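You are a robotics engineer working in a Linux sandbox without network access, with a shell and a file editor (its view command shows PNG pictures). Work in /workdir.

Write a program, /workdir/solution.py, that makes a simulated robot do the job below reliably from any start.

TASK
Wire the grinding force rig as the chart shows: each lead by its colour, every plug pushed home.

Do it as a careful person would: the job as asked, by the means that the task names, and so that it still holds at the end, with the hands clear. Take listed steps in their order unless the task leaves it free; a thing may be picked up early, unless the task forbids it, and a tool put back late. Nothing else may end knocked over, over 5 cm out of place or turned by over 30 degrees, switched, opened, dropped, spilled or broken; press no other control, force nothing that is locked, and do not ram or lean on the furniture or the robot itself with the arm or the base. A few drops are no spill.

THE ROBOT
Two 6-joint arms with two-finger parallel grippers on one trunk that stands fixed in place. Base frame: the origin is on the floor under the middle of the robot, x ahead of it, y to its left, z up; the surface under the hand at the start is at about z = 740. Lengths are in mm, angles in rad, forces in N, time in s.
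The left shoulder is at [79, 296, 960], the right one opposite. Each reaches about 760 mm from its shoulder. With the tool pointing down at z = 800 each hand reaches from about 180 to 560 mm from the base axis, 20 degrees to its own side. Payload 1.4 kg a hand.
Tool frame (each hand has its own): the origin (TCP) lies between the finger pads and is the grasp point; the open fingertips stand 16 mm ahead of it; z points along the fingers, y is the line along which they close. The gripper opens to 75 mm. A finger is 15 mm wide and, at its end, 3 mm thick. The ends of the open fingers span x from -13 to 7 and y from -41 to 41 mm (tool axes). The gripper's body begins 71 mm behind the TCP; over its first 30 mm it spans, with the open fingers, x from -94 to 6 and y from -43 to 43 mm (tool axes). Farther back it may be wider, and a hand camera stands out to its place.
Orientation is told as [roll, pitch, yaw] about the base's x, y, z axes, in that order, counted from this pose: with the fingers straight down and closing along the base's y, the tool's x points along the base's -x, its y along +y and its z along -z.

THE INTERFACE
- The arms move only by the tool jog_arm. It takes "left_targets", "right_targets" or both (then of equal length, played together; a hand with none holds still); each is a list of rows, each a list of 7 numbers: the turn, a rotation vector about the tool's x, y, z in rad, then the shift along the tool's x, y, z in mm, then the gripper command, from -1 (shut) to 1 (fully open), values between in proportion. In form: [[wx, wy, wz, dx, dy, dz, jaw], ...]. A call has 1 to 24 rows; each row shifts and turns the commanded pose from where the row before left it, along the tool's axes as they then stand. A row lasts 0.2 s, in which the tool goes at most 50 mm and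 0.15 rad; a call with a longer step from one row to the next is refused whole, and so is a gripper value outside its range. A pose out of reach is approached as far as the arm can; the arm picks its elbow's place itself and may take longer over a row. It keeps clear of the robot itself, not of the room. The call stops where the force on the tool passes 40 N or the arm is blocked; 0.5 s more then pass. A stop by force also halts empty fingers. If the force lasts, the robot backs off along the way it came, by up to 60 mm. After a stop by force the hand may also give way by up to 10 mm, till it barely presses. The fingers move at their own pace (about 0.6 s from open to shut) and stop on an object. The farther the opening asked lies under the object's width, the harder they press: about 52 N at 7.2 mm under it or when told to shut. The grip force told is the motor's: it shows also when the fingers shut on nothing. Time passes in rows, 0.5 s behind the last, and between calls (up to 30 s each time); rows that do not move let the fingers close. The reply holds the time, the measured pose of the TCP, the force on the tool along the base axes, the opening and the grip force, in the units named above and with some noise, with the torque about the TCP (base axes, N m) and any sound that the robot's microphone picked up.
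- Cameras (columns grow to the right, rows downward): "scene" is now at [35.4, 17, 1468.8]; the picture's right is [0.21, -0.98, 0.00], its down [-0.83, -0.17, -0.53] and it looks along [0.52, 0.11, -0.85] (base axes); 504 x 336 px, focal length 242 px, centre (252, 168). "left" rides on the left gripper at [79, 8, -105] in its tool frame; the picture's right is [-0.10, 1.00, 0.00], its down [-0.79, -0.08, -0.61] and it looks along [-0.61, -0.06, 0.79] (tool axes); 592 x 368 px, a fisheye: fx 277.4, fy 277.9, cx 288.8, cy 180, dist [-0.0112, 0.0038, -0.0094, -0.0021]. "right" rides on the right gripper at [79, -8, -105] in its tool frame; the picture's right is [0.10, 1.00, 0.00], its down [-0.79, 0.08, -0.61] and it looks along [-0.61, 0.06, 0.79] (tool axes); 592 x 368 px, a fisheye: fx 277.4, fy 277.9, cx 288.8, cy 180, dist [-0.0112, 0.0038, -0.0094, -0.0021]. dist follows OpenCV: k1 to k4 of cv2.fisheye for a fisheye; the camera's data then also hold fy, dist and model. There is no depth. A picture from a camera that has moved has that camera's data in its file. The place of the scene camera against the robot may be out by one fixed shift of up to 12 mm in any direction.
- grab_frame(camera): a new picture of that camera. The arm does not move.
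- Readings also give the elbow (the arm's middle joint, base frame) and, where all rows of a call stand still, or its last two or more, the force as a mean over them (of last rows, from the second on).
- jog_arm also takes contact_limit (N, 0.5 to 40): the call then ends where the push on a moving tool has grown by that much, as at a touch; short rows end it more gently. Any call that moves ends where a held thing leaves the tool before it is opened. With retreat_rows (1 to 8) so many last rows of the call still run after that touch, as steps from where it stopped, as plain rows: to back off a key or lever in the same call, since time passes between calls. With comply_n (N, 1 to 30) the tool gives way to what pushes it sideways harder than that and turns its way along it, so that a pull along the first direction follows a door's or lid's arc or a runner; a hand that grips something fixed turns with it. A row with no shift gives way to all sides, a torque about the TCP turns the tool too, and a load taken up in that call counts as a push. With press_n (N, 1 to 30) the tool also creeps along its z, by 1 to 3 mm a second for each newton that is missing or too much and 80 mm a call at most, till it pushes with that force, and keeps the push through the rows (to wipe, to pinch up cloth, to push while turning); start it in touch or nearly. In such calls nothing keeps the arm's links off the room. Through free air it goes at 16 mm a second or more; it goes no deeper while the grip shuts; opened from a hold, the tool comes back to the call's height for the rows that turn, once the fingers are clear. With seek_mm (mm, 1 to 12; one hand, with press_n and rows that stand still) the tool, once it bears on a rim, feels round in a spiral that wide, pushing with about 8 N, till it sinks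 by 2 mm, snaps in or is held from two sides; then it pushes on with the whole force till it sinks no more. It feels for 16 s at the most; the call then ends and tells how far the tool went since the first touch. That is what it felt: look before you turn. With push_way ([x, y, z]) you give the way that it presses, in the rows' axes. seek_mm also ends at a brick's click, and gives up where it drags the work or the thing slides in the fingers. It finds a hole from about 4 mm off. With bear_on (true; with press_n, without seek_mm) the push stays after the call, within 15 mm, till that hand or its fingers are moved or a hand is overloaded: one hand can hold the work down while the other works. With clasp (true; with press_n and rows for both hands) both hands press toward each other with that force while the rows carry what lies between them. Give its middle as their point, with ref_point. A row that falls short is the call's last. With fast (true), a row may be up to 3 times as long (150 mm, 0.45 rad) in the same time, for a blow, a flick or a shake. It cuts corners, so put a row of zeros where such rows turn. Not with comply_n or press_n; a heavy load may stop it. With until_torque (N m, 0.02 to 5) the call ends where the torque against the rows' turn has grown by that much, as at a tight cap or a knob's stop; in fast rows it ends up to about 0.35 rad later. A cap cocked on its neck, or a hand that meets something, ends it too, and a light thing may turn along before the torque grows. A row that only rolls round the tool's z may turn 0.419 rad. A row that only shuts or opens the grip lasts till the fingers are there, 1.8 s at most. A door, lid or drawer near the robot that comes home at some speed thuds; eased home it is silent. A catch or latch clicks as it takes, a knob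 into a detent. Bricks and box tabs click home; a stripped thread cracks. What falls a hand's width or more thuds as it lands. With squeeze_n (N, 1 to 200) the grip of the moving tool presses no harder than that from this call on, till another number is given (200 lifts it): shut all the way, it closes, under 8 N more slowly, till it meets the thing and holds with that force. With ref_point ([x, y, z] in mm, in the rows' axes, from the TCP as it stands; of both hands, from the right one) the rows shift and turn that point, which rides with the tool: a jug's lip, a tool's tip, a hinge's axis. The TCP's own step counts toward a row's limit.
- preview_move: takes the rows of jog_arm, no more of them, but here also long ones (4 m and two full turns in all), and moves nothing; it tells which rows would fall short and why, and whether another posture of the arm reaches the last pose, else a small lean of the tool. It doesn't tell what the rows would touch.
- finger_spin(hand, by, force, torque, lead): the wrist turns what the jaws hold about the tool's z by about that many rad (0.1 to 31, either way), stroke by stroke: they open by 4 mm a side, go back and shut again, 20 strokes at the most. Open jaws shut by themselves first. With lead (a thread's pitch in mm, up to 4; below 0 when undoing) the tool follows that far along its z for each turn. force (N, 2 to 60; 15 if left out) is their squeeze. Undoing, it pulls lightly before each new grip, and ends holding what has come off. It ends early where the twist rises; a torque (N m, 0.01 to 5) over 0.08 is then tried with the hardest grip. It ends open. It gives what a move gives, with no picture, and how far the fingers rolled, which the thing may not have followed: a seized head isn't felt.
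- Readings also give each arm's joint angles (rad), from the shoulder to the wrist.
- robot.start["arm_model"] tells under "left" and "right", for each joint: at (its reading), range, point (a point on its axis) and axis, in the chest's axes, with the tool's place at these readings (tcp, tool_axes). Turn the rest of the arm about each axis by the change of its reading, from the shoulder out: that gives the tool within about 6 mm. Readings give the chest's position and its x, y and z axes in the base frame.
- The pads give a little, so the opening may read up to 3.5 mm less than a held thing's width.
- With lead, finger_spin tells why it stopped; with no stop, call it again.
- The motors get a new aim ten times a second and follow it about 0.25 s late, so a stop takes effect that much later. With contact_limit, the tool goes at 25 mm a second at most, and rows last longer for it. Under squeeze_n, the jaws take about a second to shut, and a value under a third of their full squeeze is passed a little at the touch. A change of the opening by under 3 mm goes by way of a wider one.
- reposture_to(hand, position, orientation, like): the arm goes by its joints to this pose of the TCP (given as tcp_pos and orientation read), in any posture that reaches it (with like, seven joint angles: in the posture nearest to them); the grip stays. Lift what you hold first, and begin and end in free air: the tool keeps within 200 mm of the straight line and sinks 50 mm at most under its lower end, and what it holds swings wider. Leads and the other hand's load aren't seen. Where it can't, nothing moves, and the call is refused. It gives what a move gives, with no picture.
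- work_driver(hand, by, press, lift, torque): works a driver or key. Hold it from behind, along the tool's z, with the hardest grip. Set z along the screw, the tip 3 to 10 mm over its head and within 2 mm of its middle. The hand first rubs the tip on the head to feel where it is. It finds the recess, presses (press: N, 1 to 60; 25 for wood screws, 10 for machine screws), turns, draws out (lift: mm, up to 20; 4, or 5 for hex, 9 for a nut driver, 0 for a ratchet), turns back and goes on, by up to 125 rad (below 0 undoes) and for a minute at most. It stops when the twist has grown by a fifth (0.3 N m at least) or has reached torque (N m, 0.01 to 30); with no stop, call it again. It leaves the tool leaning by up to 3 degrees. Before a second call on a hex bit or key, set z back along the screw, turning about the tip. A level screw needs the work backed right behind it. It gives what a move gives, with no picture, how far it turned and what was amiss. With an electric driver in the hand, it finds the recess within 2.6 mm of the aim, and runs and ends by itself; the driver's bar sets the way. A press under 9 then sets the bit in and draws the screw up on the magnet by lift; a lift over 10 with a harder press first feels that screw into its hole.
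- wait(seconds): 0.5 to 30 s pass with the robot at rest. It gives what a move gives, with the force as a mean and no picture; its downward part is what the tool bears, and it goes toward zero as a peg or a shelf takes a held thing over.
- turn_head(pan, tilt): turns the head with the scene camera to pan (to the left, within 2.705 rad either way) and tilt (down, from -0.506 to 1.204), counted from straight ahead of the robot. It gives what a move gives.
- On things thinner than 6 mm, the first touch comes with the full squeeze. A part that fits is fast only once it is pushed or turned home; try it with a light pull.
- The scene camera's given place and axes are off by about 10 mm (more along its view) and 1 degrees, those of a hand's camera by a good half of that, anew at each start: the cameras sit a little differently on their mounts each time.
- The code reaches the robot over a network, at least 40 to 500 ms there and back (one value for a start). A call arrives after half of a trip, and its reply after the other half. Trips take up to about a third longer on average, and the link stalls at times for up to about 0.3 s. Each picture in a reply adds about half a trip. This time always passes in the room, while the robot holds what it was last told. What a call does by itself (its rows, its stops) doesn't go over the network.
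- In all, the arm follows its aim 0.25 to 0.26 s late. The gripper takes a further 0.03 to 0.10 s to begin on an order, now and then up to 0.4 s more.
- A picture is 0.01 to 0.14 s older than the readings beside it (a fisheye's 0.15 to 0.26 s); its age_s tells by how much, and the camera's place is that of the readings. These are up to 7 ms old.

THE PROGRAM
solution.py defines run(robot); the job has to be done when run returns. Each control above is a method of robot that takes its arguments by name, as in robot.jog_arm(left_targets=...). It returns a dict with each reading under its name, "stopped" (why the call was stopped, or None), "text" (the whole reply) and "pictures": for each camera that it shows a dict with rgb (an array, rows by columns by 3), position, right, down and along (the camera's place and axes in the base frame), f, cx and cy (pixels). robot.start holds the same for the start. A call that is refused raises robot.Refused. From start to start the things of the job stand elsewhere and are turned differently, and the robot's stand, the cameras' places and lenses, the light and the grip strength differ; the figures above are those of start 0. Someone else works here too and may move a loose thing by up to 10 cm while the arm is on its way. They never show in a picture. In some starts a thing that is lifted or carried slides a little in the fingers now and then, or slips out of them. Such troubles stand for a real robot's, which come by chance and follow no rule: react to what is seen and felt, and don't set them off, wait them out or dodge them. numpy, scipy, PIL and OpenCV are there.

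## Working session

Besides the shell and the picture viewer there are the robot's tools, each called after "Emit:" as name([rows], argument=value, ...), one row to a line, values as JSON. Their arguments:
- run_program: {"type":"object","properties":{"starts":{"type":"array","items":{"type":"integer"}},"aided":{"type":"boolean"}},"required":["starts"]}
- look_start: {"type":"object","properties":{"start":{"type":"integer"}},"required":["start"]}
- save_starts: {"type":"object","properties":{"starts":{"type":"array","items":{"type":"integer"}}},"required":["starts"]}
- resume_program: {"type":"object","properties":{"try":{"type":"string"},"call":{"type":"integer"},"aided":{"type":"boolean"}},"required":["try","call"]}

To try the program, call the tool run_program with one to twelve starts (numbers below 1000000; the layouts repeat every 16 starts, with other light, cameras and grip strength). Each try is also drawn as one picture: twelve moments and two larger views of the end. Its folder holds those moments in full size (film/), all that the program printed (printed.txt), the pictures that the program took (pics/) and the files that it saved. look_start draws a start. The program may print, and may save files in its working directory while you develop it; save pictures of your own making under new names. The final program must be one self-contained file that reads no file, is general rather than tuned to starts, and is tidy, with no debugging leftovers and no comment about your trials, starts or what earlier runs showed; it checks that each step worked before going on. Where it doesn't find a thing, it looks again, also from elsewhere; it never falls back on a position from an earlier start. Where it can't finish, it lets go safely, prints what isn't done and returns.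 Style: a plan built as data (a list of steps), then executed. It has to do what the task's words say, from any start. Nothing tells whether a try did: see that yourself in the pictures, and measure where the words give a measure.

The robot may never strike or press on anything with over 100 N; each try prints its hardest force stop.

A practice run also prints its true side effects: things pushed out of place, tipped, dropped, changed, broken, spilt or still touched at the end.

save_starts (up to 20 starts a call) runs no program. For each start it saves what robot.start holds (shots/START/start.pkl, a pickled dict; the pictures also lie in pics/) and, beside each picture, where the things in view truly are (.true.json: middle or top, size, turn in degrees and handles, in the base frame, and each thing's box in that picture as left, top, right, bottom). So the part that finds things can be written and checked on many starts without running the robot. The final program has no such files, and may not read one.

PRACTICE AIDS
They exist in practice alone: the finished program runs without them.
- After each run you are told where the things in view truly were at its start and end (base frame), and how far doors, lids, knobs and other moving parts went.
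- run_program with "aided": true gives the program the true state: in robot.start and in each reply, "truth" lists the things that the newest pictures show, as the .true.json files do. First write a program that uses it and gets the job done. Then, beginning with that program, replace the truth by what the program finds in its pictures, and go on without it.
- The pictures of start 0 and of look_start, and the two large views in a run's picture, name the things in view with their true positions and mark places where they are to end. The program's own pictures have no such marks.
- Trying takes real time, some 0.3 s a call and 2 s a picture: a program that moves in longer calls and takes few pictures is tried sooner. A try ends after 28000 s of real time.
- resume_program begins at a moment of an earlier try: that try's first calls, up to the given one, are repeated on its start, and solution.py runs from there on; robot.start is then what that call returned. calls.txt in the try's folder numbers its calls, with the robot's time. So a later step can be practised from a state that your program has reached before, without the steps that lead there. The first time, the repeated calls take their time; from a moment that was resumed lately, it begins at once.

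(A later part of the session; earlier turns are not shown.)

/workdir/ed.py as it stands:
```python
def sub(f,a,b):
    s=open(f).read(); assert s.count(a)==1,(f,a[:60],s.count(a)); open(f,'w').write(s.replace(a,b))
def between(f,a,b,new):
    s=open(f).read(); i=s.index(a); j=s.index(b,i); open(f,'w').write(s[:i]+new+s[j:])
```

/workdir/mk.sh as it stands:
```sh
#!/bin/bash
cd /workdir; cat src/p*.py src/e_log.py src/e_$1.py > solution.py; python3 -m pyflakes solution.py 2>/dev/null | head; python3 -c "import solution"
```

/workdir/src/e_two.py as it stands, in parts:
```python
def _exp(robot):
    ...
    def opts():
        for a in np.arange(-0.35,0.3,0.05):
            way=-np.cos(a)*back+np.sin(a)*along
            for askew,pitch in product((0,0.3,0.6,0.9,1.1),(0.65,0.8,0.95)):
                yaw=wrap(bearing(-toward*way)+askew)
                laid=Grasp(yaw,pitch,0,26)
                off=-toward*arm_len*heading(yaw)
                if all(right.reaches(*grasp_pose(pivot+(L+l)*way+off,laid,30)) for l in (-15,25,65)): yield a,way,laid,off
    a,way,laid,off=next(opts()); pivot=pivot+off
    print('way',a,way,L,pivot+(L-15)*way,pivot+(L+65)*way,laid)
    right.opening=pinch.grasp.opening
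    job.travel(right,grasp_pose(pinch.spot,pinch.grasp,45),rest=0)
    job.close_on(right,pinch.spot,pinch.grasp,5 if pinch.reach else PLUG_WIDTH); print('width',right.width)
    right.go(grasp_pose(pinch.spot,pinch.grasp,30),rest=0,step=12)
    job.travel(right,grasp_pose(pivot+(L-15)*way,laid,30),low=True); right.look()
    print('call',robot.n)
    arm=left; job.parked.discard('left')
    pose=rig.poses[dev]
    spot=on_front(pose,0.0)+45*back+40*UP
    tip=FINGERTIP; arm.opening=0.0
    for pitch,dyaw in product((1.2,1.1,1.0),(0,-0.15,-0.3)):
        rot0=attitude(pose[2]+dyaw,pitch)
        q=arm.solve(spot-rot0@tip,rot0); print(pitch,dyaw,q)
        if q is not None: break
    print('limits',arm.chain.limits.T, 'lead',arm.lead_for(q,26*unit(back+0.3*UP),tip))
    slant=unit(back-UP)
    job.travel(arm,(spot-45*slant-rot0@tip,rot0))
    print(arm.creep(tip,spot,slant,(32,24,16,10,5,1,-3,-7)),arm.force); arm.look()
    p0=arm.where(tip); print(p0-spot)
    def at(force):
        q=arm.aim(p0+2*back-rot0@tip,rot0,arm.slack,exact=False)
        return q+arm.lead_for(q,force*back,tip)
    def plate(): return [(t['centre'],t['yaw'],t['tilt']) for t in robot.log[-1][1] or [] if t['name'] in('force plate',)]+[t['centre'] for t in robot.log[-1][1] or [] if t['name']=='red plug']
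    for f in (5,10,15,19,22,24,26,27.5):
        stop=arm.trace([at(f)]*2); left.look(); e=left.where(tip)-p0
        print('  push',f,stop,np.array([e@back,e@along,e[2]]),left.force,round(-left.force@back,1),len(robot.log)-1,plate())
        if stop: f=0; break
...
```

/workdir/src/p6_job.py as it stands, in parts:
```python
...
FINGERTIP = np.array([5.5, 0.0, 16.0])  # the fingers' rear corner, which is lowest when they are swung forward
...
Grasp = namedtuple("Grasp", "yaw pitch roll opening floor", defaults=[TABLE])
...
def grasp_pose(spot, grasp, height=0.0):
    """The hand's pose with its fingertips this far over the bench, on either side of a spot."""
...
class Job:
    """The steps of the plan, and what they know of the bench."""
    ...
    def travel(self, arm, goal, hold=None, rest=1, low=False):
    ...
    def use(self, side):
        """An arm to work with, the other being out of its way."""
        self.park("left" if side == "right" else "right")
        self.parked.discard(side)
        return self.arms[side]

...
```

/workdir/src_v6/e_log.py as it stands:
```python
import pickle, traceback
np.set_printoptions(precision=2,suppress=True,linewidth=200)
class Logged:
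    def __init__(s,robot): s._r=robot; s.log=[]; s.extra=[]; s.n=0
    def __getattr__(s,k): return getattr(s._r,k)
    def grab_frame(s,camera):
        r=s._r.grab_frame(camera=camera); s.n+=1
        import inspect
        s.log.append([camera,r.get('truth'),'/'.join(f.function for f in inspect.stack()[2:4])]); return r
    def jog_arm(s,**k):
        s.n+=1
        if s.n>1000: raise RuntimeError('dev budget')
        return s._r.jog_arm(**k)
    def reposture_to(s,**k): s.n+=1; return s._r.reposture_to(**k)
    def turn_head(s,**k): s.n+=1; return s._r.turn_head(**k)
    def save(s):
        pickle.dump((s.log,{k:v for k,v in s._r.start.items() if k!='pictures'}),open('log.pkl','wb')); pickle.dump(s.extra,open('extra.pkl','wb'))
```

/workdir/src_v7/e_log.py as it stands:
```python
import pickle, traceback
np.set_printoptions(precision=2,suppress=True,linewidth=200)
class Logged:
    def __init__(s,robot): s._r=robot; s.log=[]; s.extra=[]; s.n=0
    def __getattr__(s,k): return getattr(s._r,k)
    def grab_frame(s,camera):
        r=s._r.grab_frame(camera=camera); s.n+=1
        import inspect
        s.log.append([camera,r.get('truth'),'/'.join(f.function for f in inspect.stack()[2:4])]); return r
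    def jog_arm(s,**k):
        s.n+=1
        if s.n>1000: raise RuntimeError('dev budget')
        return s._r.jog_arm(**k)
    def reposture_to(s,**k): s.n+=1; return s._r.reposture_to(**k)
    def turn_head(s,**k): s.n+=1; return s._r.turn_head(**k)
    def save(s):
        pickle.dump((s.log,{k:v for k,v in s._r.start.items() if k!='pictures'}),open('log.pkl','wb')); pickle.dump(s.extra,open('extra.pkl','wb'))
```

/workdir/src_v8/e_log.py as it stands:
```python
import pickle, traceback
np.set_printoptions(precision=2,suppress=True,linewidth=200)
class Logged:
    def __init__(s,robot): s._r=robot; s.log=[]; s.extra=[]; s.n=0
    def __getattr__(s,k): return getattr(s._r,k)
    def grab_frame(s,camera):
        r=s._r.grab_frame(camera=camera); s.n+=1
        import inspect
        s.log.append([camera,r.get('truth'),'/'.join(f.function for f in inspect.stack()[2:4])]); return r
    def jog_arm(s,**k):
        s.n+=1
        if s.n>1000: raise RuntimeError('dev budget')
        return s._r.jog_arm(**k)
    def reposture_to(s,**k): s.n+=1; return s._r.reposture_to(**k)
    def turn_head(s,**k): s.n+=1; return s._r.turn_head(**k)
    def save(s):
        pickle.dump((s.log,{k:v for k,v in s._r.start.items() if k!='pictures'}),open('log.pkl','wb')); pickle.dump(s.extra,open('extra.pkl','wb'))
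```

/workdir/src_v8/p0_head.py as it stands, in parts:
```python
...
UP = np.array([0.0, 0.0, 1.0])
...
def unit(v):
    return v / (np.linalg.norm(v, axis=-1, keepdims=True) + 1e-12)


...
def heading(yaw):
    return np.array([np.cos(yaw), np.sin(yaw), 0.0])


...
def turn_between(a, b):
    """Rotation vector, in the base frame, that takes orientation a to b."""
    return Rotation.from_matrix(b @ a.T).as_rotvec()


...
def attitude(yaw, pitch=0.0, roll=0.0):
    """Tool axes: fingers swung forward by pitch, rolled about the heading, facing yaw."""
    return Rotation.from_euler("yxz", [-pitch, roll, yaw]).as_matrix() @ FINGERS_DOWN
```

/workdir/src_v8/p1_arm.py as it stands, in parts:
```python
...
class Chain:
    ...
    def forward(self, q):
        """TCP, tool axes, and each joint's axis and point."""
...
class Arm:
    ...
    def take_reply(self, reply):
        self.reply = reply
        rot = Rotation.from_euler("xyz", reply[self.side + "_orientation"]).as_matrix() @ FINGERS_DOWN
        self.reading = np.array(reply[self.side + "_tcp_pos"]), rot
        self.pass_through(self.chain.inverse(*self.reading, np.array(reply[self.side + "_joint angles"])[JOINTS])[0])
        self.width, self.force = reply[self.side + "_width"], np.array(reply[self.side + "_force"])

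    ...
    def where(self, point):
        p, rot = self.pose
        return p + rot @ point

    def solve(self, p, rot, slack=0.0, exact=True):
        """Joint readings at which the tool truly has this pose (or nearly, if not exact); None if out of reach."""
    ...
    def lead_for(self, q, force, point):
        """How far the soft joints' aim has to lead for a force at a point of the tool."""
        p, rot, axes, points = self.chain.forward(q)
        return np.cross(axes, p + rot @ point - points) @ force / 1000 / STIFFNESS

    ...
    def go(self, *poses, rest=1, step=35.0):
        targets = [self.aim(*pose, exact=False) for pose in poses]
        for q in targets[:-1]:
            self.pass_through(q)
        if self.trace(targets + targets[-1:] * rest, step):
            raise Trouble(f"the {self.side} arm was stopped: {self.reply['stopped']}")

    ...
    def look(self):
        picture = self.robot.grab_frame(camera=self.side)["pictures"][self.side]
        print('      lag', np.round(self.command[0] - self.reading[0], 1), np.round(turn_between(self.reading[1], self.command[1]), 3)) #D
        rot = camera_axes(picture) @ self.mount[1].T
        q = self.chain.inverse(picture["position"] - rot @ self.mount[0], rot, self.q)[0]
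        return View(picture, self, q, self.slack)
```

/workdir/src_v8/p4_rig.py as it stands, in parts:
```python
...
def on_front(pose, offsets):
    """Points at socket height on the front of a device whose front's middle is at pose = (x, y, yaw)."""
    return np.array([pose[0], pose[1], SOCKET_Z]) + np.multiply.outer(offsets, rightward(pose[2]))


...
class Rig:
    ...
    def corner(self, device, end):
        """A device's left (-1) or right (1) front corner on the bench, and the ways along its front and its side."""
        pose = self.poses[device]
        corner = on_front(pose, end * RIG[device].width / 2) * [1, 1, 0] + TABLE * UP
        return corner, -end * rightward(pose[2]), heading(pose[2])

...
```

Emit:
run_program(starts=[4], aided=true)

```text
start 4: the program ran to its end; ended at 140 s after 112 calls; force stops 0; side effects: none; picture: runs/071_start4/film.png
truly, at the start (base frame, mm): red lead middle [523.0, 335.0, 742.0]; red plug middle [565.0, 536.0, 746.0], turned -11.0 degrees; red plug middle [481.0, 135.0, 746.0], turned -12.0 degrees; green lead middle [419.0, 265.0, 742.0]; green plug middle [420.0, 469.0, 746.0], turned 0.0 degrees; green plug middle [418.0, 60.0, 746.0], turned 0.0 degrees; blue lead middle [354.0, 337.0, 742.0]; blue plug middle [392.0, 538.0, 746.0], turned -11.0 degrees; blue plug middle [315.0, 136.0, 746.0], turned -11.0 degrees; white lead middle [350.0, -122.0, 742.0]; white plug middle [343.0, 22.0, 746.0], turned 3.0 degrees; white plug middle [358.0, -267.0, 746.0], turned 3.0 degrees; yellow lead middle [385.0, -54.0, 742.0]; yellow plug middle [375.0, 90.0, 746.0], turned 4.0 degrees; yellow plug middle [394.0, -199.0, 746.0], turned 4.0 degrees; logger middle [576.0, -83.0,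 782.0], turned -87.0 degrees
truly, at the end (base frame, mm): red lead middle [463.0, 399.0, 744.0]; red plug middle [565.0, 536.0, 746.0], turned -12.0 degrees; red plug middle [305.0, 299.0, 747.0], turned -15.0 degrees; green lead middle [419.0, 265.0, 742.0]; green plug middle [420.0, 469.0, 746.0], turned 0.0 degrees; green plug middle [418.0, 60.0, 746.0], turned 0.0 degrees; blue lead middle [354.0, 337.0, 742.0]; blue plug middle [392.0, 538.0, 746.0], turned -11.0 degrees; blue plug middle [315.0, 136.0, 746.0], turned -11.0 degrees; white lead middle [350.0, -122.0, 742.0]; white plug middle [343.0, 22.0, 746.0], turned 3.0 degrees; white plug middle [358.0, -267.0, 746.0], turned 3.0 degrees; yellow lead middle [385.0, -54.0, 742.0]; yellow plug middle [375.0, 90.0, 746.0], turned 4.0 degrees; yellow plug middle [394.0, -199.0, 746.0], turned 4.0 degrees; heat probe middle [606.0, -238.0, 803.0], turned -75.0 degrees
   ASTRAY [ -36.69 -317.11   70.34] [ 200. -560. 1000.] 111
Traceback (most recent call last):
  File "solution.py", line 1799, in run
    try: _exp(robot)
         ~~~~^^^^^^^
  File "solution.py", line 1792, in _exp
    arm=job.use('left')
  File "solution.py", line 1112, in use
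    self.park("left" if side == "right" else "right")
    ~~~~~~~~~^^^^^^^^^^^^^^^^^^^^^^^^^^^^^^^^^^^^^^^^
  File "solution.py", line 1107, in park
    self.travel(arm, (np.array([200.0, arm.sign * 560, 1000]), attitude(arm.sign * 0.9, 0.3)), rest=0)
    ~~~~~~~~~~~^^^^^^^^^^^^^^^^^^^^^^^^^^^^^^^^^^^^^^^^^^^^^^^^^^^^^^^^^^^^^^^^^^^^^^^^^^^^^^^^^^^^^^^
  File "solution.py", line 1102, in travel
    raise Trouble(f"the {arm.side} arm did not get to {np.round(goal[0])}")
<run_path>.Trouble: the right arm did not get to [ 200. -560. 1000.]
```

```bash
cd /workdir && cp solution_v8.py solution.py; grep -v "   lag" runs/071_start4/trace.txt | cut -c1-260 | tail -50; tail -12 runs/071_start4/calls.txt | cut -c1-300
```

```text
left 8 14 [0.27 0.35 0.43 0.44] {'force plate': array([560.1 , 355.9 ,   0.58]), 'amplifier': array([526.55, 121.84,  -0.01])}
right 10 24 [0.27 0.57 0.78 1.46] {'force plate': array([560.1 , 355.9 ,   0.58]), 'amplifier': array([523.59, 124.16,  -0.01]), 'heat probe': array([ 553.22, -250.82,    0.  ]), 'logger': array([512.56, -84.66,   0.05])}
Plug(centre=array([480.84, 136.22, 746.  ]), yaw=np.float64(-1.755627978789469), score=np.float32(0.69630194), covered=np.False_)
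Pinch(cost=np.float64(23.5), spot=array([480.84, 136.22, 746.  ]), yaw=np.float64(-1.755627978789469), reach=0.0, grasp=Grasp(yaw=np.float64(1.3859646748003236), pitch=0.65, roll=-0.15, opening=26, floor=740.0))
Pinch(cost=np.float64(56.75), spot=array([485.43, 184.8 , 746.  ]), yaw=np.float64(-1.5707963267948966), reach=49.0, grasp=Grasp(yaw=np.float64(1.5707963267948966), pitch=0.65, roll=-0.45, opening=28, floor=740.0))
Pinch(cost=np.float64(59.75), spot=array([485.43, 196.8 , 746.  ]), yaw=np.float64(-1.5707963267948966), reach=61.0, grasp=Grasp(yaw=np.float64(1.5707963267948966), pitch=0.65, roll=-0.45, opening=28, floor=740.0))
Pinch(cost=np.float64(62.75), spot=array([485.43, 208.8 , 746.  ]), yaw=np.float64(-1.5707963267948966), reach=73.0, grasp=Grasp(yaw=np.float64(1.5707963267948966), pitch=0.65, roll=-0.45, opening=28, floor=740.0))
way -0.3 [-0.96 -0.28 -0.  ] 237.97331638731458 [316.52 306.83 746.  ] [239.69 284.55 746.  ] Grasp(yaw=np.float64(1.3822328492128353), pitch=0.8, roll=0, opening=26, floor=740.0)
   down 0 0 1.1 -2 [-2.2 -2.3  3. ] [  0.92  -1.78 -10.01] 1.1
   down 0 0 0.5 -2 [-2.1 -0.9  2. ] [ -1.12  -3.72 -13.36] 1.1
width 12.2
call 57
1.2 0 [-0.    0.67  2.09 -0.82  2.09  0.27]
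limits [[-2.58 -1.54  0.74 -1.54  0.03 -2.06]
 [ 3.02  2.06  2.86  1.54  3.11  2.06]] lead [-0.07 -0.08 -0.12 -0.42  0.09  0.  ]
      ! 58 left hand out of reach, approached as far as the arm can: row 17 (row 17: the arm would meet the other arm; short by 18.0 mm and 0.035 rad)
      ! 59 left hand out of reach, approached as far as the arm can: row 1 (row 1: the arm would meet the other arm; short by 24.0 mm and 0.0 rad)
      ! 60 left hand out of reach, approached as far as the arm can: row 1 (row 1: the arm would meet the other arm; short by 25.0 mm and 0.0 rad)
      ! 61 left hand out of reach, approached as far as the arm can: row 1 (row 1: the arm would meet the other arm; short by 25.0 mm and 0.0 rad)
      ! 62 left hand out of reach, approached as far as the arm can: row 1 (row 1: the arm would meet the other arm; short by 23.0 mm and 0.0 rad)
      ! 63 left hand out of reach, approached as far as the arm can: row 1 (row 1: the arm would meet the other arm; short by 25.0 mm and 0.0 rad)
      ! 64 left hand out of reach, approached as far as the arm can: row 1 (row 1: the arm would meet the other arm; short by 24.0 mm and 0.0 rad)
      ! 65 left hand out of reach, approached as far as the arm can: row 1 (row 1: the arm would meet the other arm; short by 25.0 mm and 0.0 rad)
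      ! 66 left hand out of reach, approached as far as the arm can: row 1 (row 1: the arm would meet the other arm; short by 25.0 mm and 0.0 rad)
(np.float64(75.52670862233317), np.float64(37.23625613298161)) [-2.5 -0.3 -0.1]
[-64.61   1.3   43.66]
  push 5 None [ -63.69 -211.85   50.78] [ 1.6  1.7 -0.3] -2.3 22 [([607.0, 388.0, 790.0], -56.0, 1), [565.0, 536.0, 746.0], [326.0, 295.0, 772.0]]
  push 10 None [ -56.48 -212.83   61.17] [ 0.3 -0.5 -1.4] 0.0 23 [([607.0, 388.0, 790.0], -56.0, 1), [565.0, 536.0, 746.0], [326.0, 295.0, 772.0]]
  push 15 None [ -42.26 -216.4    83.45] [-1.5 -1.4 -0.1] 2.0 24 [([607.0, 388.0, 790.0], -56.0, 1), [565.0, 536.0, 746.0], [326.0, 296.0, 772.0]]
  push 19 None [ -31.37 -219.57   99.45] [-1.3  0.  -0.1] 1.1 25 [([607.0, 388.0, 790.0], -56.0, 1), [565.0, 536.0, 746.0], [326.0, 296.0, 772.0]]
  push 22 None [ -24.63 -223.85  110.57] [-1.1 -1.2 -0.4] 1.6 26 [([607.0, 388.0, 790.0], -56.0, 1), [565.0, 536.0, 746.0], [326.0, 296.0, 772.0]]
  push 24 None [ -20.1  -225.45  119.39] [-1.4 -1.4  0.4] 1.9 27 [([607.0, 388.0, 790.0], -56.0, 1), [565.0, 536.0, 746.0], [326.0, 296.0, 772.0]]
  push 26 None [ -16.   -227.87  127.14] [-0.5 -1.9  0.1] 1.5 28 [([607.0, 388.0, 790.0], -56.0, 1), [565.0, 536.0, 746.0], [326.0, 296.0, 772.0]]
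  push 27.5 None [ -13.71 -229.71  133.02] [-0.7 -1.7 -0.4] 1.5 29 [([607.0, 388.0, 790.0], -56.0, 1), [565.0, 536.0, 746.0], [326.0, 296.0, 772.0]]
  pull 2 push 27.5 10.7 [ 4.3  2.9 -1.1] 12.2 None | [ -13.57 -229.73  133.11] [ 0.2 -0.8  0. ] 30 [([607.0, 388.0, 790.0], -56.0, 1), [565.0, 536.0, 746.0], [318.0, 290.0, 758.0]]
  pull 2 push 27.5 12.4 [ 4.1  3.7 -1. ] 12.2 None | [ -13.54 -229.74  133.26] [-0.5 -1.4  0. ] 31 [([607.0, 388.0, 790.0], -56.0, 1), [565.0, 536.0, 746.0], [319.0, 287.0, 764.0]]
  pull 4 push 27.5 15.3 [ 6.7  4.4 -0.9] 12.2 None | [ -13.5  -229.79  133.32] [-0.4 -0.9  0. ] 32 [([607.0, 388.0, 790.0], -56.0, 1), [565.0, 536.0, 746.0], [316.0, 285.0, 762.0]]
  pull 6 push 27.5 22.7 [ 8.9  5.5 -2.1] 12.2 None | [ -13.43 -229.86  133.43] [-0.9 -1.9  0.1] 33 [([607.0, 388.0, 790.0], -56.0, 1), [565.0, 536.0, 746.0], [311.0, 282.0, 758.0]]
  pull 6 push 27.5 24.0 [ 7.8  5.  -2.9] 12.2 None | [ -13.43 -229.86  133.51] [-1.7 -1.6  0.2] 34 [([607.0, 388.0, 790.0], -56.0, 1), [565.0, 536.0, 746.0], [311.0, 279.0, 760.0]]
  pull 8 push 27.5 27.9 [10.5  5.3 -2.1] 12.2 None | [ -13.11 -229.63  133.52] [-0.5 -0.9 -0.8] 35 [([607.0, 388.0, 790.0], -56.0, 1), [565.0, 536.0, 746.0], [307.0, 282.0, 761.0]]
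  pull 8 push 27.5 28.5 [ 9.4  3.5 -0.9] 12.2 None | [ -13.1  -229.58  133.62] [-0.6 -0.8  0.3] 36 [([607.0, 388.0, 790.0], -56.0, 1), [565.0, 536.0, 746.0], [307.0, 282.0, 762.0]]
  pull 10 push 27.5 34.2 [12.5  7.6 -3.6] 12.2 None | [ -13.04 -229.66  133.71] [-1.1 -1.5 -0.2] 37 [([607.0, 388.0, 790.0], -56.0, 1), [565.0, 536.0, 746.0], [301.0, 283.0, 762.0]]
  pull 10 push 27.5 35.9 [11.3  5.5 -2.1] 12.2 None | [ -13.01 -229.58  133.78] [-1.4 -1.2 -0.1] 38 [([607.0, 388.0, 790.0], -56.0, 1), [565.0, 536.0, 746.0], [300.0, 282.0, 763.0]]
      ! 111 right hand out of reach, approached as far as the arm can: row 15 (row 15: the arm would meet the robot's body; short by 14.0 mm and 0.035 rad)
101 119.5 s grab_frame
102 120.9 s jog_arm
103 123.1 s jog_arm
104 127.9 s jog_arm
105 128.7 s reposture_to
106 130.7 s jog_arm
107 131.9 s jog_arm
108 133.2 s jog_arm
109 134.4 s jog_arm
110 135.8 s jog_arm
111 139.4 s jog_arm
112 140.2 s reposture_to
```

View /workdir/runs/071_start4/film.png

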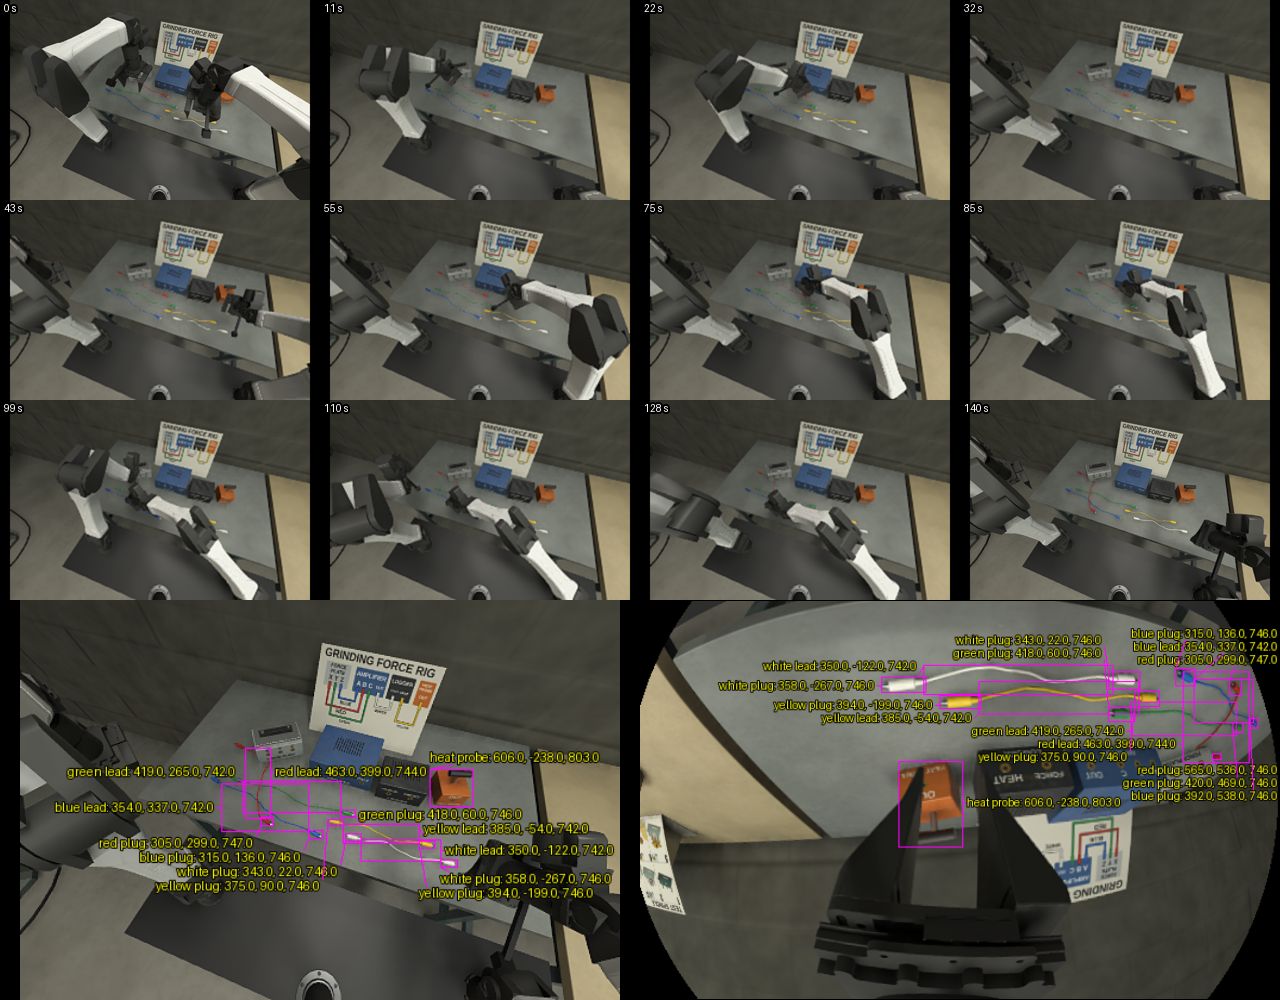

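```bash
cd /workdir && cat src/e_prev.py; cat > src/e_pv2.py <<'E'
def run(robot):
    job=Job(robot); rig=job.rig; L,R=job.arms['left'],job.arms['right']
    rig.poses={'force plate':np.array([560.1,355.9,0.58]),'amplifier':np.array([526.45,121.88,-0.01])}
    pose=rig.poses['force plate']; corner,along,back=rig.corner('force plate',-1)
    def rows(arm,qs):
        (p0,r0),out=arm.reading,[]
        for q in qs:
            p,r=arm.chain.forward(q)[:2]
            out.append([*map(float,turn_between(r0,r)@r0),*map(float,(p-p0)@r0),-1.0]); p0,r0=p,r
        return out
    spot=on_front(pose,0.0)+45*back+40*UP
    for pitch,dyaw in ((1.2,0),(1.2,-0.2),(1.2,-0.4),(1.0,0),(1.0,-0.25),(0.8,0),(1.2,0.2)):
        rot0=attitude(pose[2]+dyaw,pitch); q=L.solve(spot-rot0@FINGERTIP,rot0)
        if q is None: print('no',pitch,dyaw); continue
        lead=L.lead_for(q,27*back,FINGERTIP)
        q0=L.solve(spot-45*unit(back-UP)-rot0@FINGERTIP,rot0)
        print('LEFT',pitch,dyaw,lead,L.chain.forward(q)[3][2:].round().tolist())
        for a in (-0.3,-0.2,-0.1,0,0.1):
            way=-np.cos(a)*back+np.sin(a)*along
            for yaw,rp in ((1.4,0.8),(1.1,0.95),(1.1,0.65)):
                laid=Grasp(yaw,rp,0,26)
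                qs=[R.solve(*grasp_pose(corner+40*along+6*UP+(238+l)*way-25*heading(yaw),laid,22)) for l in (-10,55)]
                if any(x is None for x in qs): continue
                far=R.solve(*grasp_pose(np.array([350.,100,746]),laid,40))
                r=robot.preview_move(left_targets=rows(L,[L.q,q0,q,q,q+lead,q+lead]),right_targets=rows(R,[far,far,far,qs[0],qs[0],qs[1]]))
                print('  ',a,yaw,rp,r['text'].replace('\n',' | ')[:420])
E
./mk.sh pv2
```

```text
def run(robot):
    import pickle
    out=[]; robot.jog_arm(left_targets=[[0,0,0,0,0,0,1]]*2); st=robot.jog_arm(right_targets=[[0,0,0,0,0,0,-0.3]]*3)
    p0,r0=np.array(st['right_tcp_pos']),Rotation.from_euler("xyz", st["right_orientation"]).as_matrix() @ FINGERS_DOWN
    for y,z,yaw,pitch in product((-450,-360,-290,-200,-100,0,100),(755,790,850),(-1.8,-0.9,-0.3,0,0.3,0.9,1.8),(0.0,0.35,0.65)):
        if z==850 and pitch==0.35 : continue
        rot=attitude(yaw,pitch); p=np.array([440.,y,z])
        rows=[[*map(float,turn_between(r0,rot)@r0),*map(float,(p-p0)@r0),-0.3]]+[[0,0,0,*map(float,np.array([-12.,0,0])@rot),-0.3]]*22
        r=robot.preview_move(right_targets=rows)
        out.append((y,z,yaw,pitch,r['text']))
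        if len(out) in(1,200): print(r['text'], [k for k in r])
    pickle.dump((out,{k:v for k,v in robot.start.items() if k!='pictures'}),open('prev.pkl','wb'))
```

Emit:
resume_program(try="071_start4", call=57)

```text
start 4: the program crashed; ended at 90 s after 0 calls; force stops 0; side effects: fr red b is still touched; picture: runs/072_start4/film.png
truly, at the start (base frame, mm): red lead middle [523.0, 335.0, 742.0]; red plug middle [565.0, 536.0, 746.0], turned -11.0 degrees; red plug middle [481.0, 135.0, 746.0], turned -12.0 degrees; green lead middle [419.0, 265.0, 742.0]; green plug middle [420.0, 469.0, 746.0], turned 0.0 degrees; green plug middle [418.0, 60.0, 746.0], turned 0.0 degrees; blue lead middle [354.0, 337.0, 742.0]; blue plug middle [392.0, 538.0, 746.0], turned -11.0 degrees; blue plug middle [315.0, 136.0, 746.0], turned -11.0 degrees; white lead middle [350.0, -122.0, 742.0]; white plug middle [343.0, 22.0, 746.0], turned 3.0 degrees; white plug middle [358.0, -267.0, 746.0], turned 3.0 degrees; yellow lead middle [385.0, -54.0, 742.0]; yellow plug middle [375.0, 90.0, 746.0], turned 4.0 degrees; yellow plug middle [394.0, -199.0, 746.0], turned 4.0 degrees; logger middle [576.0, -83.0, 782.0], turned -87.0 degrees
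truly, at the end (base frame, mm): red lead middle [477.0, 391.0, 754.0]; red plug middle [565.0, 536.0, 746.0], turned -12.0 degrees; red plug middle [326.0, 300.0, 776.0], turned -24.0 degrees; green lead middle [419.0, 265.0, 742.0]; green plug middle [420.0, 469.0, 746.0], turned 0.0 degrees; green plug middle [418.0, 60.0, 746.0], turned 0.0 degrees; blue lead middle [354.0, 337.0, 742.0]; blue plug middle [392.0, 538.0, 746.0], turned -11.0 degrees; blue plug middle [315.0, 136.0, 746.0], turned -11.0 degrees; white lead middle [350.0, -122.0, 742.0]; white plug middle [343.0, 22.0, 746.0], turned 3.0 degrees; white plug middle [358.0, -267.0, 746.0], turned 3.0 degrees; yellow lead middle [385.0, -54.0, 742.0]; yellow plug middle [375.0, 90.0, 746.0], turned 4.0 degrees; yellow plug middle [394.0, -199.0, 746.0], turned 4.0 degrees; force plate middle [607.0, 388.0, 790.0], turned -56.0 degrees
Traceback (most recent call last):
  File "solution.py", line 1721, in run
    job=Job(robot); rig=job.rig; L,R=job.arms['left'],job.arms['right']
  File "solution.py", line 1044, in __init__
    self.arms = {side: Arm(robot, side) for side in DEVICES_OF}
                       ~~~^^^^^^^^^^^^^
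  File "solution.py", line 171, in __init__
    picture = robot.start["pictures"][side]
              ~~~~~~~~~~~~~~~~~~~~~~~^^^^^^
KeyError: 'left'
```

```bash
cd /workdir && python3 - <<'E'
from ed import *
sub('src/e_pv2.py',"    job=Job(robot);","    robot.start['pictures']={s:robot.grab_frame(camera=s)['pictures'][s] for s in ('left','right')}\n    job=Job(robot);")
E
./mk.sh pv2
```

```text
(no output)
```

Emit:
resume_program(try="071_start4", call=57)

```text
start 4: the program ran to its end; ended at 95 s after 65 calls; force stops 0; side effects: fr red b is still touched; picture: runs/073_start4/film.png
truly, at the start (base frame, mm): red lead middle [523.0, 335.0, 742.0]; red plug middle [565.0, 536.0, 746.0], turned -11.0 degrees; red plug middle [481.0, 135.0, 746.0], turned -12.0 degrees; green lead middle [419.0, 265.0, 742.0]; green plug middle [420.0, 469.0, 746.0], turned 0.0 degrees; green plug middle [418.0, 60.0, 746.0], turned 0.0 degrees; blue lead middle [354.0, 337.0, 742.0]; blue plug middle [392.0, 538.0, 746.0], turned -11.0 degrees; blue plug middle [315.0, 136.0, 746.0], turned -11.0 degrees; white lead middle [350.0, -122.0, 742.0]; white plug middle [343.0, 22.0, 746.0], turned 3.0 degrees; white plug middle [358.0, -267.0, 746.0], turned 3.0 degrees; yellow lead middle [385.0, -54.0, 742.0]; yellow plug middle [375.0, 90.0, 746.0], turned 4.0 degrees; yellow plug middle [394.0, -199.0, 746.0], turned 4.0 degrees; logger middle [576.0, -83.0, 782.0], turned -87.0 degrees
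truly, at the end (base frame, mm): red lead middle [477.0, 391.0, 754.0]; red plug middle [565.0, 536.0, 746.0], turned -12.0 degrees; red plug middle [326.0, 300.0, 776.0], turned -25.0 degrees; green lead middle [419.0, 265.0, 742.0]; green plug middle [420.0, 469.0, 746.0], turned 0.0 degrees; blue lead middle [354.0, 337.0, 742.0]; blue plug middle [392.0, 538.0, 746.0], turned -11.0 degrees; white plug middle [358.0, -267.0, 746.0], turned 3.0 degrees; yellow plug middle [394.0, -199.0, 746.0], turned 4.0 degrees; force plate middle [607.0, 388.0, 790.0], turned -56.0 degrees; amplifier middle [618.0, 122.0, 782.0], turned -91.0 degrees
 0.8 every row is in reach
   0.1 1.1 0.95 every row is in reach
   0.1 1.1 0.65 every row is in reach
LEFT 1.2 -0.4 [-0.08 -0.04 -0.11 -0.33  0.2  -0.05] [[242.0, 325.0, 1167.0], [380.0, 344.0, 956.0], [463.0, 355.0, 967.0], [482.0, 359.0, 918.0]]
   -0.3 1.4 0.8 every row is in reach
   -0.2 1.4 0.8 every row is in reach
   -0.1 1.4 0.8 every row is in reach
   0 1.4 0.8 every row is in reach
   0 1.1 0.95 every row is in reach
   0 1.1 0.65 every row is in reach
   0.1 1.4 0.8 every row is in reach
   0.1 1.1 0.95 every row is in reach
   0.1 1.1 0.65 every row is in reach
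LEFT 1.0 0 [-0.08 -0.04 -0.1  -0.42  0.12  0.  ] [[242.0, 305.0, 1168.0], [433.0, 310.0, 1003.0], [516.0, 312.0, 991.0], [518.0, 327.0, 940.0]]
   -0.3 1.4 0.8 every row is in reach
   -0.2 1.4 0.8 every row is in reach
   -0.1 1.4 0.8 every row is in reach
   0 1.4 0.8 every row is in reach
   0 1.1 0.95 every row is in reach
   0 1.1 0.65 every row is in reach
   0.1 1.4 0.8 every row is in reach
   0.1 1.1 0.95 every row is in reach
   0.1 1.1 0.65 every row is in reach
LEFT 1.0 -0.25 [-0.08 -0.04 -0.11 -0.43  0.17 -0.03] [[235.0, 317.0, 1173.0], [417.0, 334.0, 999.0], [500.0, 342.0, 992.0], [507.0, 349.0, 940.0]]
   -0.3 1.4 0.8 every row is in reach
   -0.2 1.4 0.8 every row is in reach
   -0.1 1.4 0.8 every row is in reach
   0 1.4 0.8 every row is in reach
   0 1.1 0.95 every row is in reach
   0 1.1 0.65 every row is in reach
   0.1 1.4 0.8 every row is in reach
   0.1 1.1 0.95 every row is in reach
   0.1 1.1 0.65 every row is in reach
LEFT 0.8 0 [-0.08 -0.04 -0.1  -0.51  0.16  0.  ] [[250.0, 312.0, 1162.0], [468.0, 325.0, 1036.0], [547.0, 330.0, 1008.0], [539.0, 342.0, 957.0]]
   -0.3 1.4 0.8 every row is in reach
   -0.2 1.4 0.8 every row is in reach
   -0.1 1.4 0.8 every row is in reach
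   0 1.4 0.8 every row is in reach
   0 1.1 0.95 every row is in reach
   0 1.1 0.65 every row is in reach
   0.1 1.4 0.8 every row is in reach
   0.1 1.1 0.95 every row is in reach
   0.1 1.1 0.65 every row is in reach
LEFT 1.2 0.2 [-0.08 -0.04 -0.09 -0.32  0.02  0.03] [[258.0, 288.0, 1155.0], [426.0, 277.0, 967.0], [510.0, 272.0, 965.0], [514.0, 297.0, 918.0]]
   -0.3 1.4 0.8 every row is in reach
   -0.2 1.4 0.8 every row is in reach
   -0.1 1.4 0.8 every row is in reach
   0 1.4 0.8 every row is in reach
   0 1.1 0.95 every row is in reach
   0 1.1 0.65 every row is in reach
   0.1 1.4 0.8 every row is in reach
   0.1 1.1 0.95 every row is in reach
   0.1 1.1 0.65 every row is in reach
```

```bash
cd /workdir && cp solution_v8.py solution.py; head -30 runs/073_start4/printed.txt | cut -c1-400; grep -vc "every row is in reach" runs/073_start4/printed.txt; grep -v "every row" runs/073_start4/printed.txt | cut -c1-300
```

```text
LEFT 1.2 0 [-0.08 -0.04 -0.1  -0.32  0.07  0.  ] [[251.0, 299.0, 1161.0], [404.0, 298.0, 961.0], [488.0, 297.0, 967.0], [499.0, 315.0, 918.0]]
   -0.3 1.4 0.8 every row is in reach
   -0.2 1.4 0.8 every row is in reach
   -0.1 1.4 0.8 every row is in reach
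   0 1.4 0.8 every row is in reach
   0 1.1 0.95 every row is in reach
   0 1.1 0.65 every row is in reach
   0.1 1.4 0.8 every row is in reach
   0.1 1.1 0.95 every row is in reach
   0.1 1.1 0.65 every row is in reach
LEFT 1.2 -0.2 [-0.08 -0.04 -0.1  -0.32  0.13 -0.03] [[246.0, 311.0, 1165.0], [389.0, 320.0, 958.0], [472.0, 325.0, 967.0], [488.0, 336.0, 918.0]]
   -0.3 1.4 0.8 every row is in reach
   -0.2 1.4 0.8 every row is in reach
   -0.1 1.4 0.8 every row is in reach
   0 1.4 0.8 every row is in reach
   0 1.1 0.95 every row is in reach
   0 1.1 0.65 every row is in reach
   0.1 1.4 0.8 every row is in reach
   0.1 1.1 0.95 every row is in reach
   0.1 1.1 0.65 every row is in reach
LEFT 1.2 -0.4 [-0.08 -0.04 -0.11 -0.33  0.2  -0.05] [[242.0, 325.0, 1167.0], [380.0, 344.0, 956.0], [463.0, 355.0, 967.0], [482.0, 359.0, 918.0]]
   -0.3 1.4 0.8 every row is in reach
   -0.2 1.4 0.8 every row is in reach
   -0.1 1.4 0.8 every row is in reach
   0 1.4 0.8 every row is in reach
   0 1.1 0.95 every row is in reach
   0 1.1 0.65 every row is in reach
   0.1 1.4 0.8 every row is in reach
   0.1 1.1 0.95 every row is in reach
   0.1 1.1 0.65 every row is in reach
7
LEFT 1.2 0 [-0.08 -0.04 -0.1  -0.32  0.07  0.  ] [[251.0, 299.0, 1161.0], [404.0, 298.0, 961.0], [488.0, 297.0, 967.0], [499.0, 315.0, 918.0]]
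LEFT 1.2 -0.2 [-0.08 -0.04 -0.1  -0.32  0.13 -0.03] [[246.0, 311.0, 1165.0], [389.0, 320.0, 958.0], [472.0, 325.0, 967.0], [488.0, 336.0, 918.0]]
LEFT 1.2 -0.4 [-0.08 -0.04 -0.11 -0.33  0.2  -0.05] [[242.0, 325.0, 1167.0], [380.0, 344.0, 956.0], [463.0, 355.0, 967.0], [482.0, 359.0, 918.0]]
LEFT 1.0 0 [-0.08 -0.04 -0.1  -0.42  0.12  0.  ] [[242.0, 305.0, 1168.0], [433.0, 310.0, 1003.0], [516.0, 312.0, 991.0], [518.0, 327.0, 940.0]]
LEFT 1.0 -0.25 [-0.08 -0.04 -0.11 -0.43  0.17 -0.03] [[235.0, 317.0, 1173.0], [417.0, 334.0, 999.0], [500.0, 342.0, 992.0], [507.0, 349.0, 940.0]]
LEFT 0.8 0 [-0.08 -0.04 -0.1  -0.51  0.16  0.  ] [[250.0, 312.0, 1162.0], [468.0, 325.0, 1036.0], [547.0, 330.0, 1008.0], [539.0, 342.0, 957.0]]
LEFT 1.2 0.2 [-0.08 -0.04 -0.09 -0.32  0.02  0.03] [[258.0, 288.0, 1155.0], [426.0, 277.0, 967.0], [510.0, 272.0, 965.0], [514.0, 297.0, 918.0]]
```

```bash
cd /workdir && python3 - <<'E'
from ed import *
f='src/e_pv2.py'
s=open(f).read(); s=s[:s.index("    for pitch,dyaw in")]
s+='''    print('right',R.reading[0],R.chain.forward(R.q)[3].round().tolist())
    def study():
      for pitch,dyaw in ((1.2,0),(1.2,-0.2),(1.2,-0.4),(1.0,0),(1.0,-0.25),(0.8,0),(1.2,0.2)):
        rot0=attitude(pose[2]+dyaw,pitch); q=L.solve(spot-rot0@FINGERTIP,rot0)
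        if q is None: print('no',pitch,dyaw); continue
        lead=L.lead_for(q,27*back,FINGERTIP)
        q0=L.solve(spot-45*unit(back-UP)-rot0@FINGERTIP,rot0)
        q1=L.solve(spot-45*unit(back-UP)-rot0@FINGERTIP+[0,150,100],rot0)
        r=robot.preview_move(left_targets=rows(L,[q1,q0,q,q+lead]))
        print('  ',pitch,dyaw,r['text'].replace('\\n',' | ')[:330])
    study()
    R.opening=0.0
    for a,yaw,rp in ((-0.2,1.4,0.8),(-0.1,1.4,0.8),(0,1.4,0.8),(0,1.1,0.95)):
        way=-np.cos(a)*back+np.sin(a)*along
        laid=Grasp(yaw,rp,0,26)
        R.go(grasp_pose(corner+40*along+6*UP+(228)*way-25*heading(yaw),laid,22),step=15)
        L.take_reply(R.reply)
        print('right',a,yaw,rp,R.reading[0],R.chain.forward(R.q)[3][2:].round().tolist()); study()
'''
open(f,'w').write(s)
E
./mk.sh pv2
```

```text
(no output)
```

Emit:
resume_program(try="071_start4", call=57)

```text
start 4: the program ran to its end; ended at 98 s after 41 calls; force stops 0; side effects: fr red b is still touched; picture: runs/074_start4/film.png
truly, at the start (base frame, mm): red lead middle [523.0, 335.0, 742.0]; red plug middle [565.0, 536.0, 746.0], turned -11.0 degrees; red plug middle [481.0, 135.0, 746.0], turned -12.0 degrees; green lead middle [419.0, 265.0, 742.0]; green plug middle [420.0, 469.0, 746.0], turned 0.0 degrees; green plug middle [418.0, 60.0, 746.0], turned 0.0 degrees; blue lead middle [354.0, 337.0, 742.0]; blue plug middle [392.0, 538.0, 746.0], turned -11.0 degrees; blue plug middle [315.0, 136.0, 746.0], turned -11.0 degrees; white lead middle [350.0, -122.0, 742.0]; white plug middle [343.0, 22.0, 746.0], turned 3.0 degrees; white plug middle [358.0, -267.0, 746.0], turned 3.0 degrees; yellow lead middle [385.0, -54.0, 742.0]; yellow plug middle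 [375.0, 90.0, 746.0], turned 4.0 degrees; yellow plug middle [394.0, -199.0, 746.0], turned 4.0 degrees; logger middle [576.0, -83.0, 782.0], turned -87.0 degrees
truly, at the end (base frame, mm): red lead middle [483.0, 369.0, 749.0]; red plug middle [565.0, 536.0, 746.0], turned -12.0 degrees; red plug middle [334.0, 243.0, 756.0], turned -53.0 degrees; green lead middle [419.0, 265.0, 742.0]; green plug middle [420.0, 469.0, 746.0], turned 0.0 degrees; green plug middle [418.0, 60.0, 746.0], turned 0.0 degrees; blue lead middle [353.0, 337.0, 742.0]; blue plug middle [392.0, 538.0, 746.0], turned -11.0 degrees; blue plug middle [315.0, 137.0, 746.0], turned -10.0 degrees; yellow plug middle [375.0, 90.0, 746.0], turned 4.0 degrees; amplifier middle [618.0, 122.0, 782.0], turned -91.0 degrees; force plate middle [607.0, 388.0, 790.0], turned -56.0 degrees; logger middle [576.0, -83.0, 782.0], turned -87.0 degrees
right [323.8 287.8 789.7] [[60.0, -300.0, 919.0], [69.0, -282.0, 960.0], [178.0, -63.0, 1060.0], [285.0, 153.0, 989.0], [321.0, 225.0, 965.0], [313.0, 225.0, 912.0]]
   1.2 0 left hand would fall short: row 2, 3, 4 (row 2: the arm would meet the other arm; short by 31.0 mm and 0.0 rad; another posture of the arm reaches the last pose)
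   1.2 -0.2 left hand would fall short: row 2, 3 (row 2: the arm would meet the other arm; short by 21.0 mm and 0.0 rad; another posture of the arm reaches the last pose)
   1.2 -0.4 every row is in reach
   1.0 0 every row is in reach
   1.0 -0.25 every row is in reach
   0.8 0 every row is in reach
   1.2 0.2 left hand would fall short: row 2 (row 2: the arm would meet the other arm; short by 20.0 mm and 0.0 rad; another posture of the arm reaches the last pose)
right -0.2 1.4 0.8 [318.7 273.3 768.7] [[176.0, -68.0, 1071.0], [278.0, 138.0, 968.0], [314.0, 210.0, 943.0], [307.0, 210.0, 891.0]]
   1.2 0 every row is in reach
   1.2 -0.2 every row is in reach
   1.2 -0.4 every row is in reach
   1.0 0 every row is in reach
   1.0 -0.25 every row is in reach
   0.8 0 every row is in reach
   1.2 0.2 every row is in reach
right -0.1 1.4 0.8 [327.2 252.8 767.2] [[179.0, -77.0, 1084.0], [285.0, 120.0, 967.0], [323.0, 190.0, 942.0], [314.0, 190.0, 890.0]]
   1.2 0 every row is in reach
   1.2 -0.2 every row is in reach
   1.2 -0.4 every row is in reach
   1.0 0 every row is in reach
   1.0 -0.25 every row is in reach
   0.8 0 every row is in reach
   1.2 0.2 every row is in reach
right 0 1.4 0.8 [337.2 235.  766.5] [[185.0, -86.0, 1093.0], [294.0, 102.0, 966.0], [335.0, 172.0, 941.0], [325.0, 172.0, 889.0]]
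   1.2 0 every row is in reach
   1.2 -0.2 every row is in reach
   1.2 -0.4 every row is in reach
   1.0 0 every row is in reach
   1.0 -0.25 every row is in reach
   0.8 0 every row is in reach
   1.2 0.2 every row is in reach
right 0 1.1 0.95 [328.8 232.6 766. ] [[167.0, -87.0, 1109.0], [252.0, 81.0, 941.0], [289.0, 155.0, 931.0], [292.0, 160.0, 878.0]]
   1.2 0 every row is in reach
   1.2 -0.2 every row is in reach
   1.2 -0.4 every row is in reach
   1.0 0 every row is in reach
   1.0 -0.25 every row is in reach
   0.8 0 every row is in reach
   1.2 0.2 every row is in reach
```

```bash
cd /workdir && cp solution_v8.py solution.py; cat runs/074_start4/printed.txt | cut -c1-330
```

```text
right [323.8 287.8 789.7] [[60.0, -300.0, 919.0], [69.0, -282.0, 960.0], [178.0, -63.0, 1060.0], [285.0, 153.0, 989.0], [321.0, 225.0, 965.0], [313.0, 225.0, 912.0]]
   1.2 0 left hand would fall short: row 2, 3, 4 (row 2: the arm would meet the other arm; short by 31.0 mm and 0.0 rad; another posture of the arm reaches the last pose)
   1.2 -0.2 left hand would fall short: row 2, 3 (row 2: the arm would meet the other arm; short by 21.0 mm and 0.0 rad; another posture of the arm reaches the last pose)
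   1.2 -0.4 every row is in reach
   1.0 0 every row is in reach
   1.0 -0.25 every row is in reach
   0.8 0 every row is in reach
   1.2 0.2 left hand would fall short: row 2 (row 2: the arm would meet the other arm; short by 20.0 mm and 0.0 rad; another posture of the arm reaches the last pose)
right -0.2 1.4 0.8 [318.7 273.3 768.7] [[176.0, -68.0, 1071.0], [278.0, 138.0, 968.0], [314.0, 210.0, 943.0], [307.0, 210.0, 891.0]]
   1.2 0 every row is in reach
   1.2 -0.2 every row is in reach
   1.2 -0.4 every row is in reach
   1.0 0 every row is in reach
   1.0 -0.25 every row is in reach
   0.8 0 every row is in reach
   1.2 0.2 every row is in reach
right -0.1 1.4 0.8 [327.2 252.8 767.2] [[179.0, -77.0, 1084.0], [285.0, 120.0, 967.0], [323.0, 190.0, 942.0], [314.0, 190.0, 890.0]]
   1.2 0 every row is in reach
   1.2 -0.2 every row is in reach
   1.2 -0.4 every row is in reach
   1.0 0 every row is in reach
   1.0 -0.25 every row is in reach
   0.8 0 every row is in reach
   1.2 0.2 every row is in reach
right 0 1.4 0.8 [337.2 235.  766.5] [[185.0, -86.0, 1093.0], [294.0, 102.0, 966.0], [335.0, 172.0, 941.0], [325.0, 172.0, 889.0]]
   1.2 0 every row is in reach
   1.2 -0.2 every row is in reach
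   1.2 -0.4 every row is in reach
   1.0 0 every row is in reach
   1.0 -0.25 every row is in reach
   0.8 0 every row is in reach
   1.2 0.2 every row is in reach
right 0 1.1 0.95 [328.8 232.6 766. ] [[167.0, -87.0, 1109.0], [252.0, 81.0, 941.0], [289.0, 155.0, 931.0], [292.0, 160.0, 878.0]]
   1.2 0 every row is in reach
   1.2 -0.2 every row is in reach
   1.2 -0.4 every row is in reach
   1.0 0 every row is in reach
   1.0 -0.25 every row is in reach
   0.8 0 every row is in reach
   1.2 0.2 every row is in reach
```

```bash
cd /workdir && python3 - <<'E'
from ed import *
f='src/e_two.py'
sub(f,"np.arange(-0.35,0.3,0.05)","np.arange(-0.2,0.3,0.05)")
sub(f,"product((1.2,1.1,1.0),(0,-0.15,-0.3))","product((1.2,1.1,1.0),(-0.15,-0.3))")
sub(f,"    p0=arm.where(tip); print(p0-spot)","    p0=arm.where(tip); print(p0-spot); assert not arm.cut_short")
sub(f,"laid,30),low=True); right.look()","laid,24),low=True); right.look()")
sub(f,"    arm=job.use('left')\n","    job.travel(right,(np.array([380.,-100,900]),attitude(0.3,0.4)),rest=0)\n    arm=job.use('left')\n")
E
./mk.sh two
```

```text
(no output)
```

Emit:
run_program(starts=[4], aided=true)

```text
start 4: the program ran to its end; ended at 99 s after 67 calls; force stops 0; side effects: fr red b is still touched; picture: runs/075_start4/film.png
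truly, at the start (base frame, mm): red lead middle [523.0, 335.0, 742.0]; red plug middle [565.0, 536.0, 746.0], turned -11.0 degrees; red plug middle [481.0, 135.0, 746.0], turned -12.0 degrees; green lead middle [419.0, 265.0, 742.0]; green plug middle [420.0, 469.0, 746.0], turned 0.0 degrees; green plug middle [418.0, 60.0, 746.0], turned 0.0 degrees; blue lead middle [354.0, 337.0, 742.0]; blue plug middle [392.0, 538.0, 746.0], turned -11.0 degrees; blue plug middle [315.0, 136.0, 746.0], turned -11.0 degrees; white lead middle [350.0, -122.0, 742.0]; white plug middle [343.0, 22.0, 746.0], turned 3.0 degrees; white plug middle [358.0, -267.0, 746.0], turned 3.0 degrees; yellow lead middle [385.0, -54.0, 742.0]; yellow plug middle [375.0, 90.0, 746.0], turned 4.0 degrees; yellow plug middle [394.0, -199.0, 746.0], turned 4.0 degrees; logger middle [576.0, -83.0, 782.0], turned -87.0 degrees
truly, at the end (base frame, mm): red lead middle [478.0, 383.0, 751.0]; red plug middle [565.0, 536.0, 746.0], turned -12.0 degrees; red plug middle [332.0, 279.0, 767.0], turned -19.0 degrees; green lead middle [419.0, 265.0, 742.0]; green plug middle [420.0, 469.0, 746.0], turned 0.0 degrees; blue lead middle [354.0, 337.0, 742.0]; blue plug middle [392.0, 538.0, 746.0], turned -11.0 degrees; blue plug middle [315.0, 136.0, 746.0], turned -11.0 degrees; white plug middle [358.0, -267.0, 746.0], turned 3.0 degrees; force plate middle [607.0, 388.0, 790.0], turned -56.0 degrees; amplifier middle [618.0, 122.0, 782.0], turned -91.0 degrees; wiring chart middle [835.0, 103.0, 873.0], turned -91.0 degrees; logger middle [576.0, -83.0, 782.0], turned -87.0 degrees
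Traceback (most recent call last):
  File "solution.py", line 1800, in run
    try: _exp(robot)
         ~~~~^^^^^^^
  File "solution.py", line 1764, in _exp
    p0=arm.where(tip); print(p0-spot); assert not arm.cut_short
                                              ^^^^^^^^^^^^^^^^^
AssertionError
```

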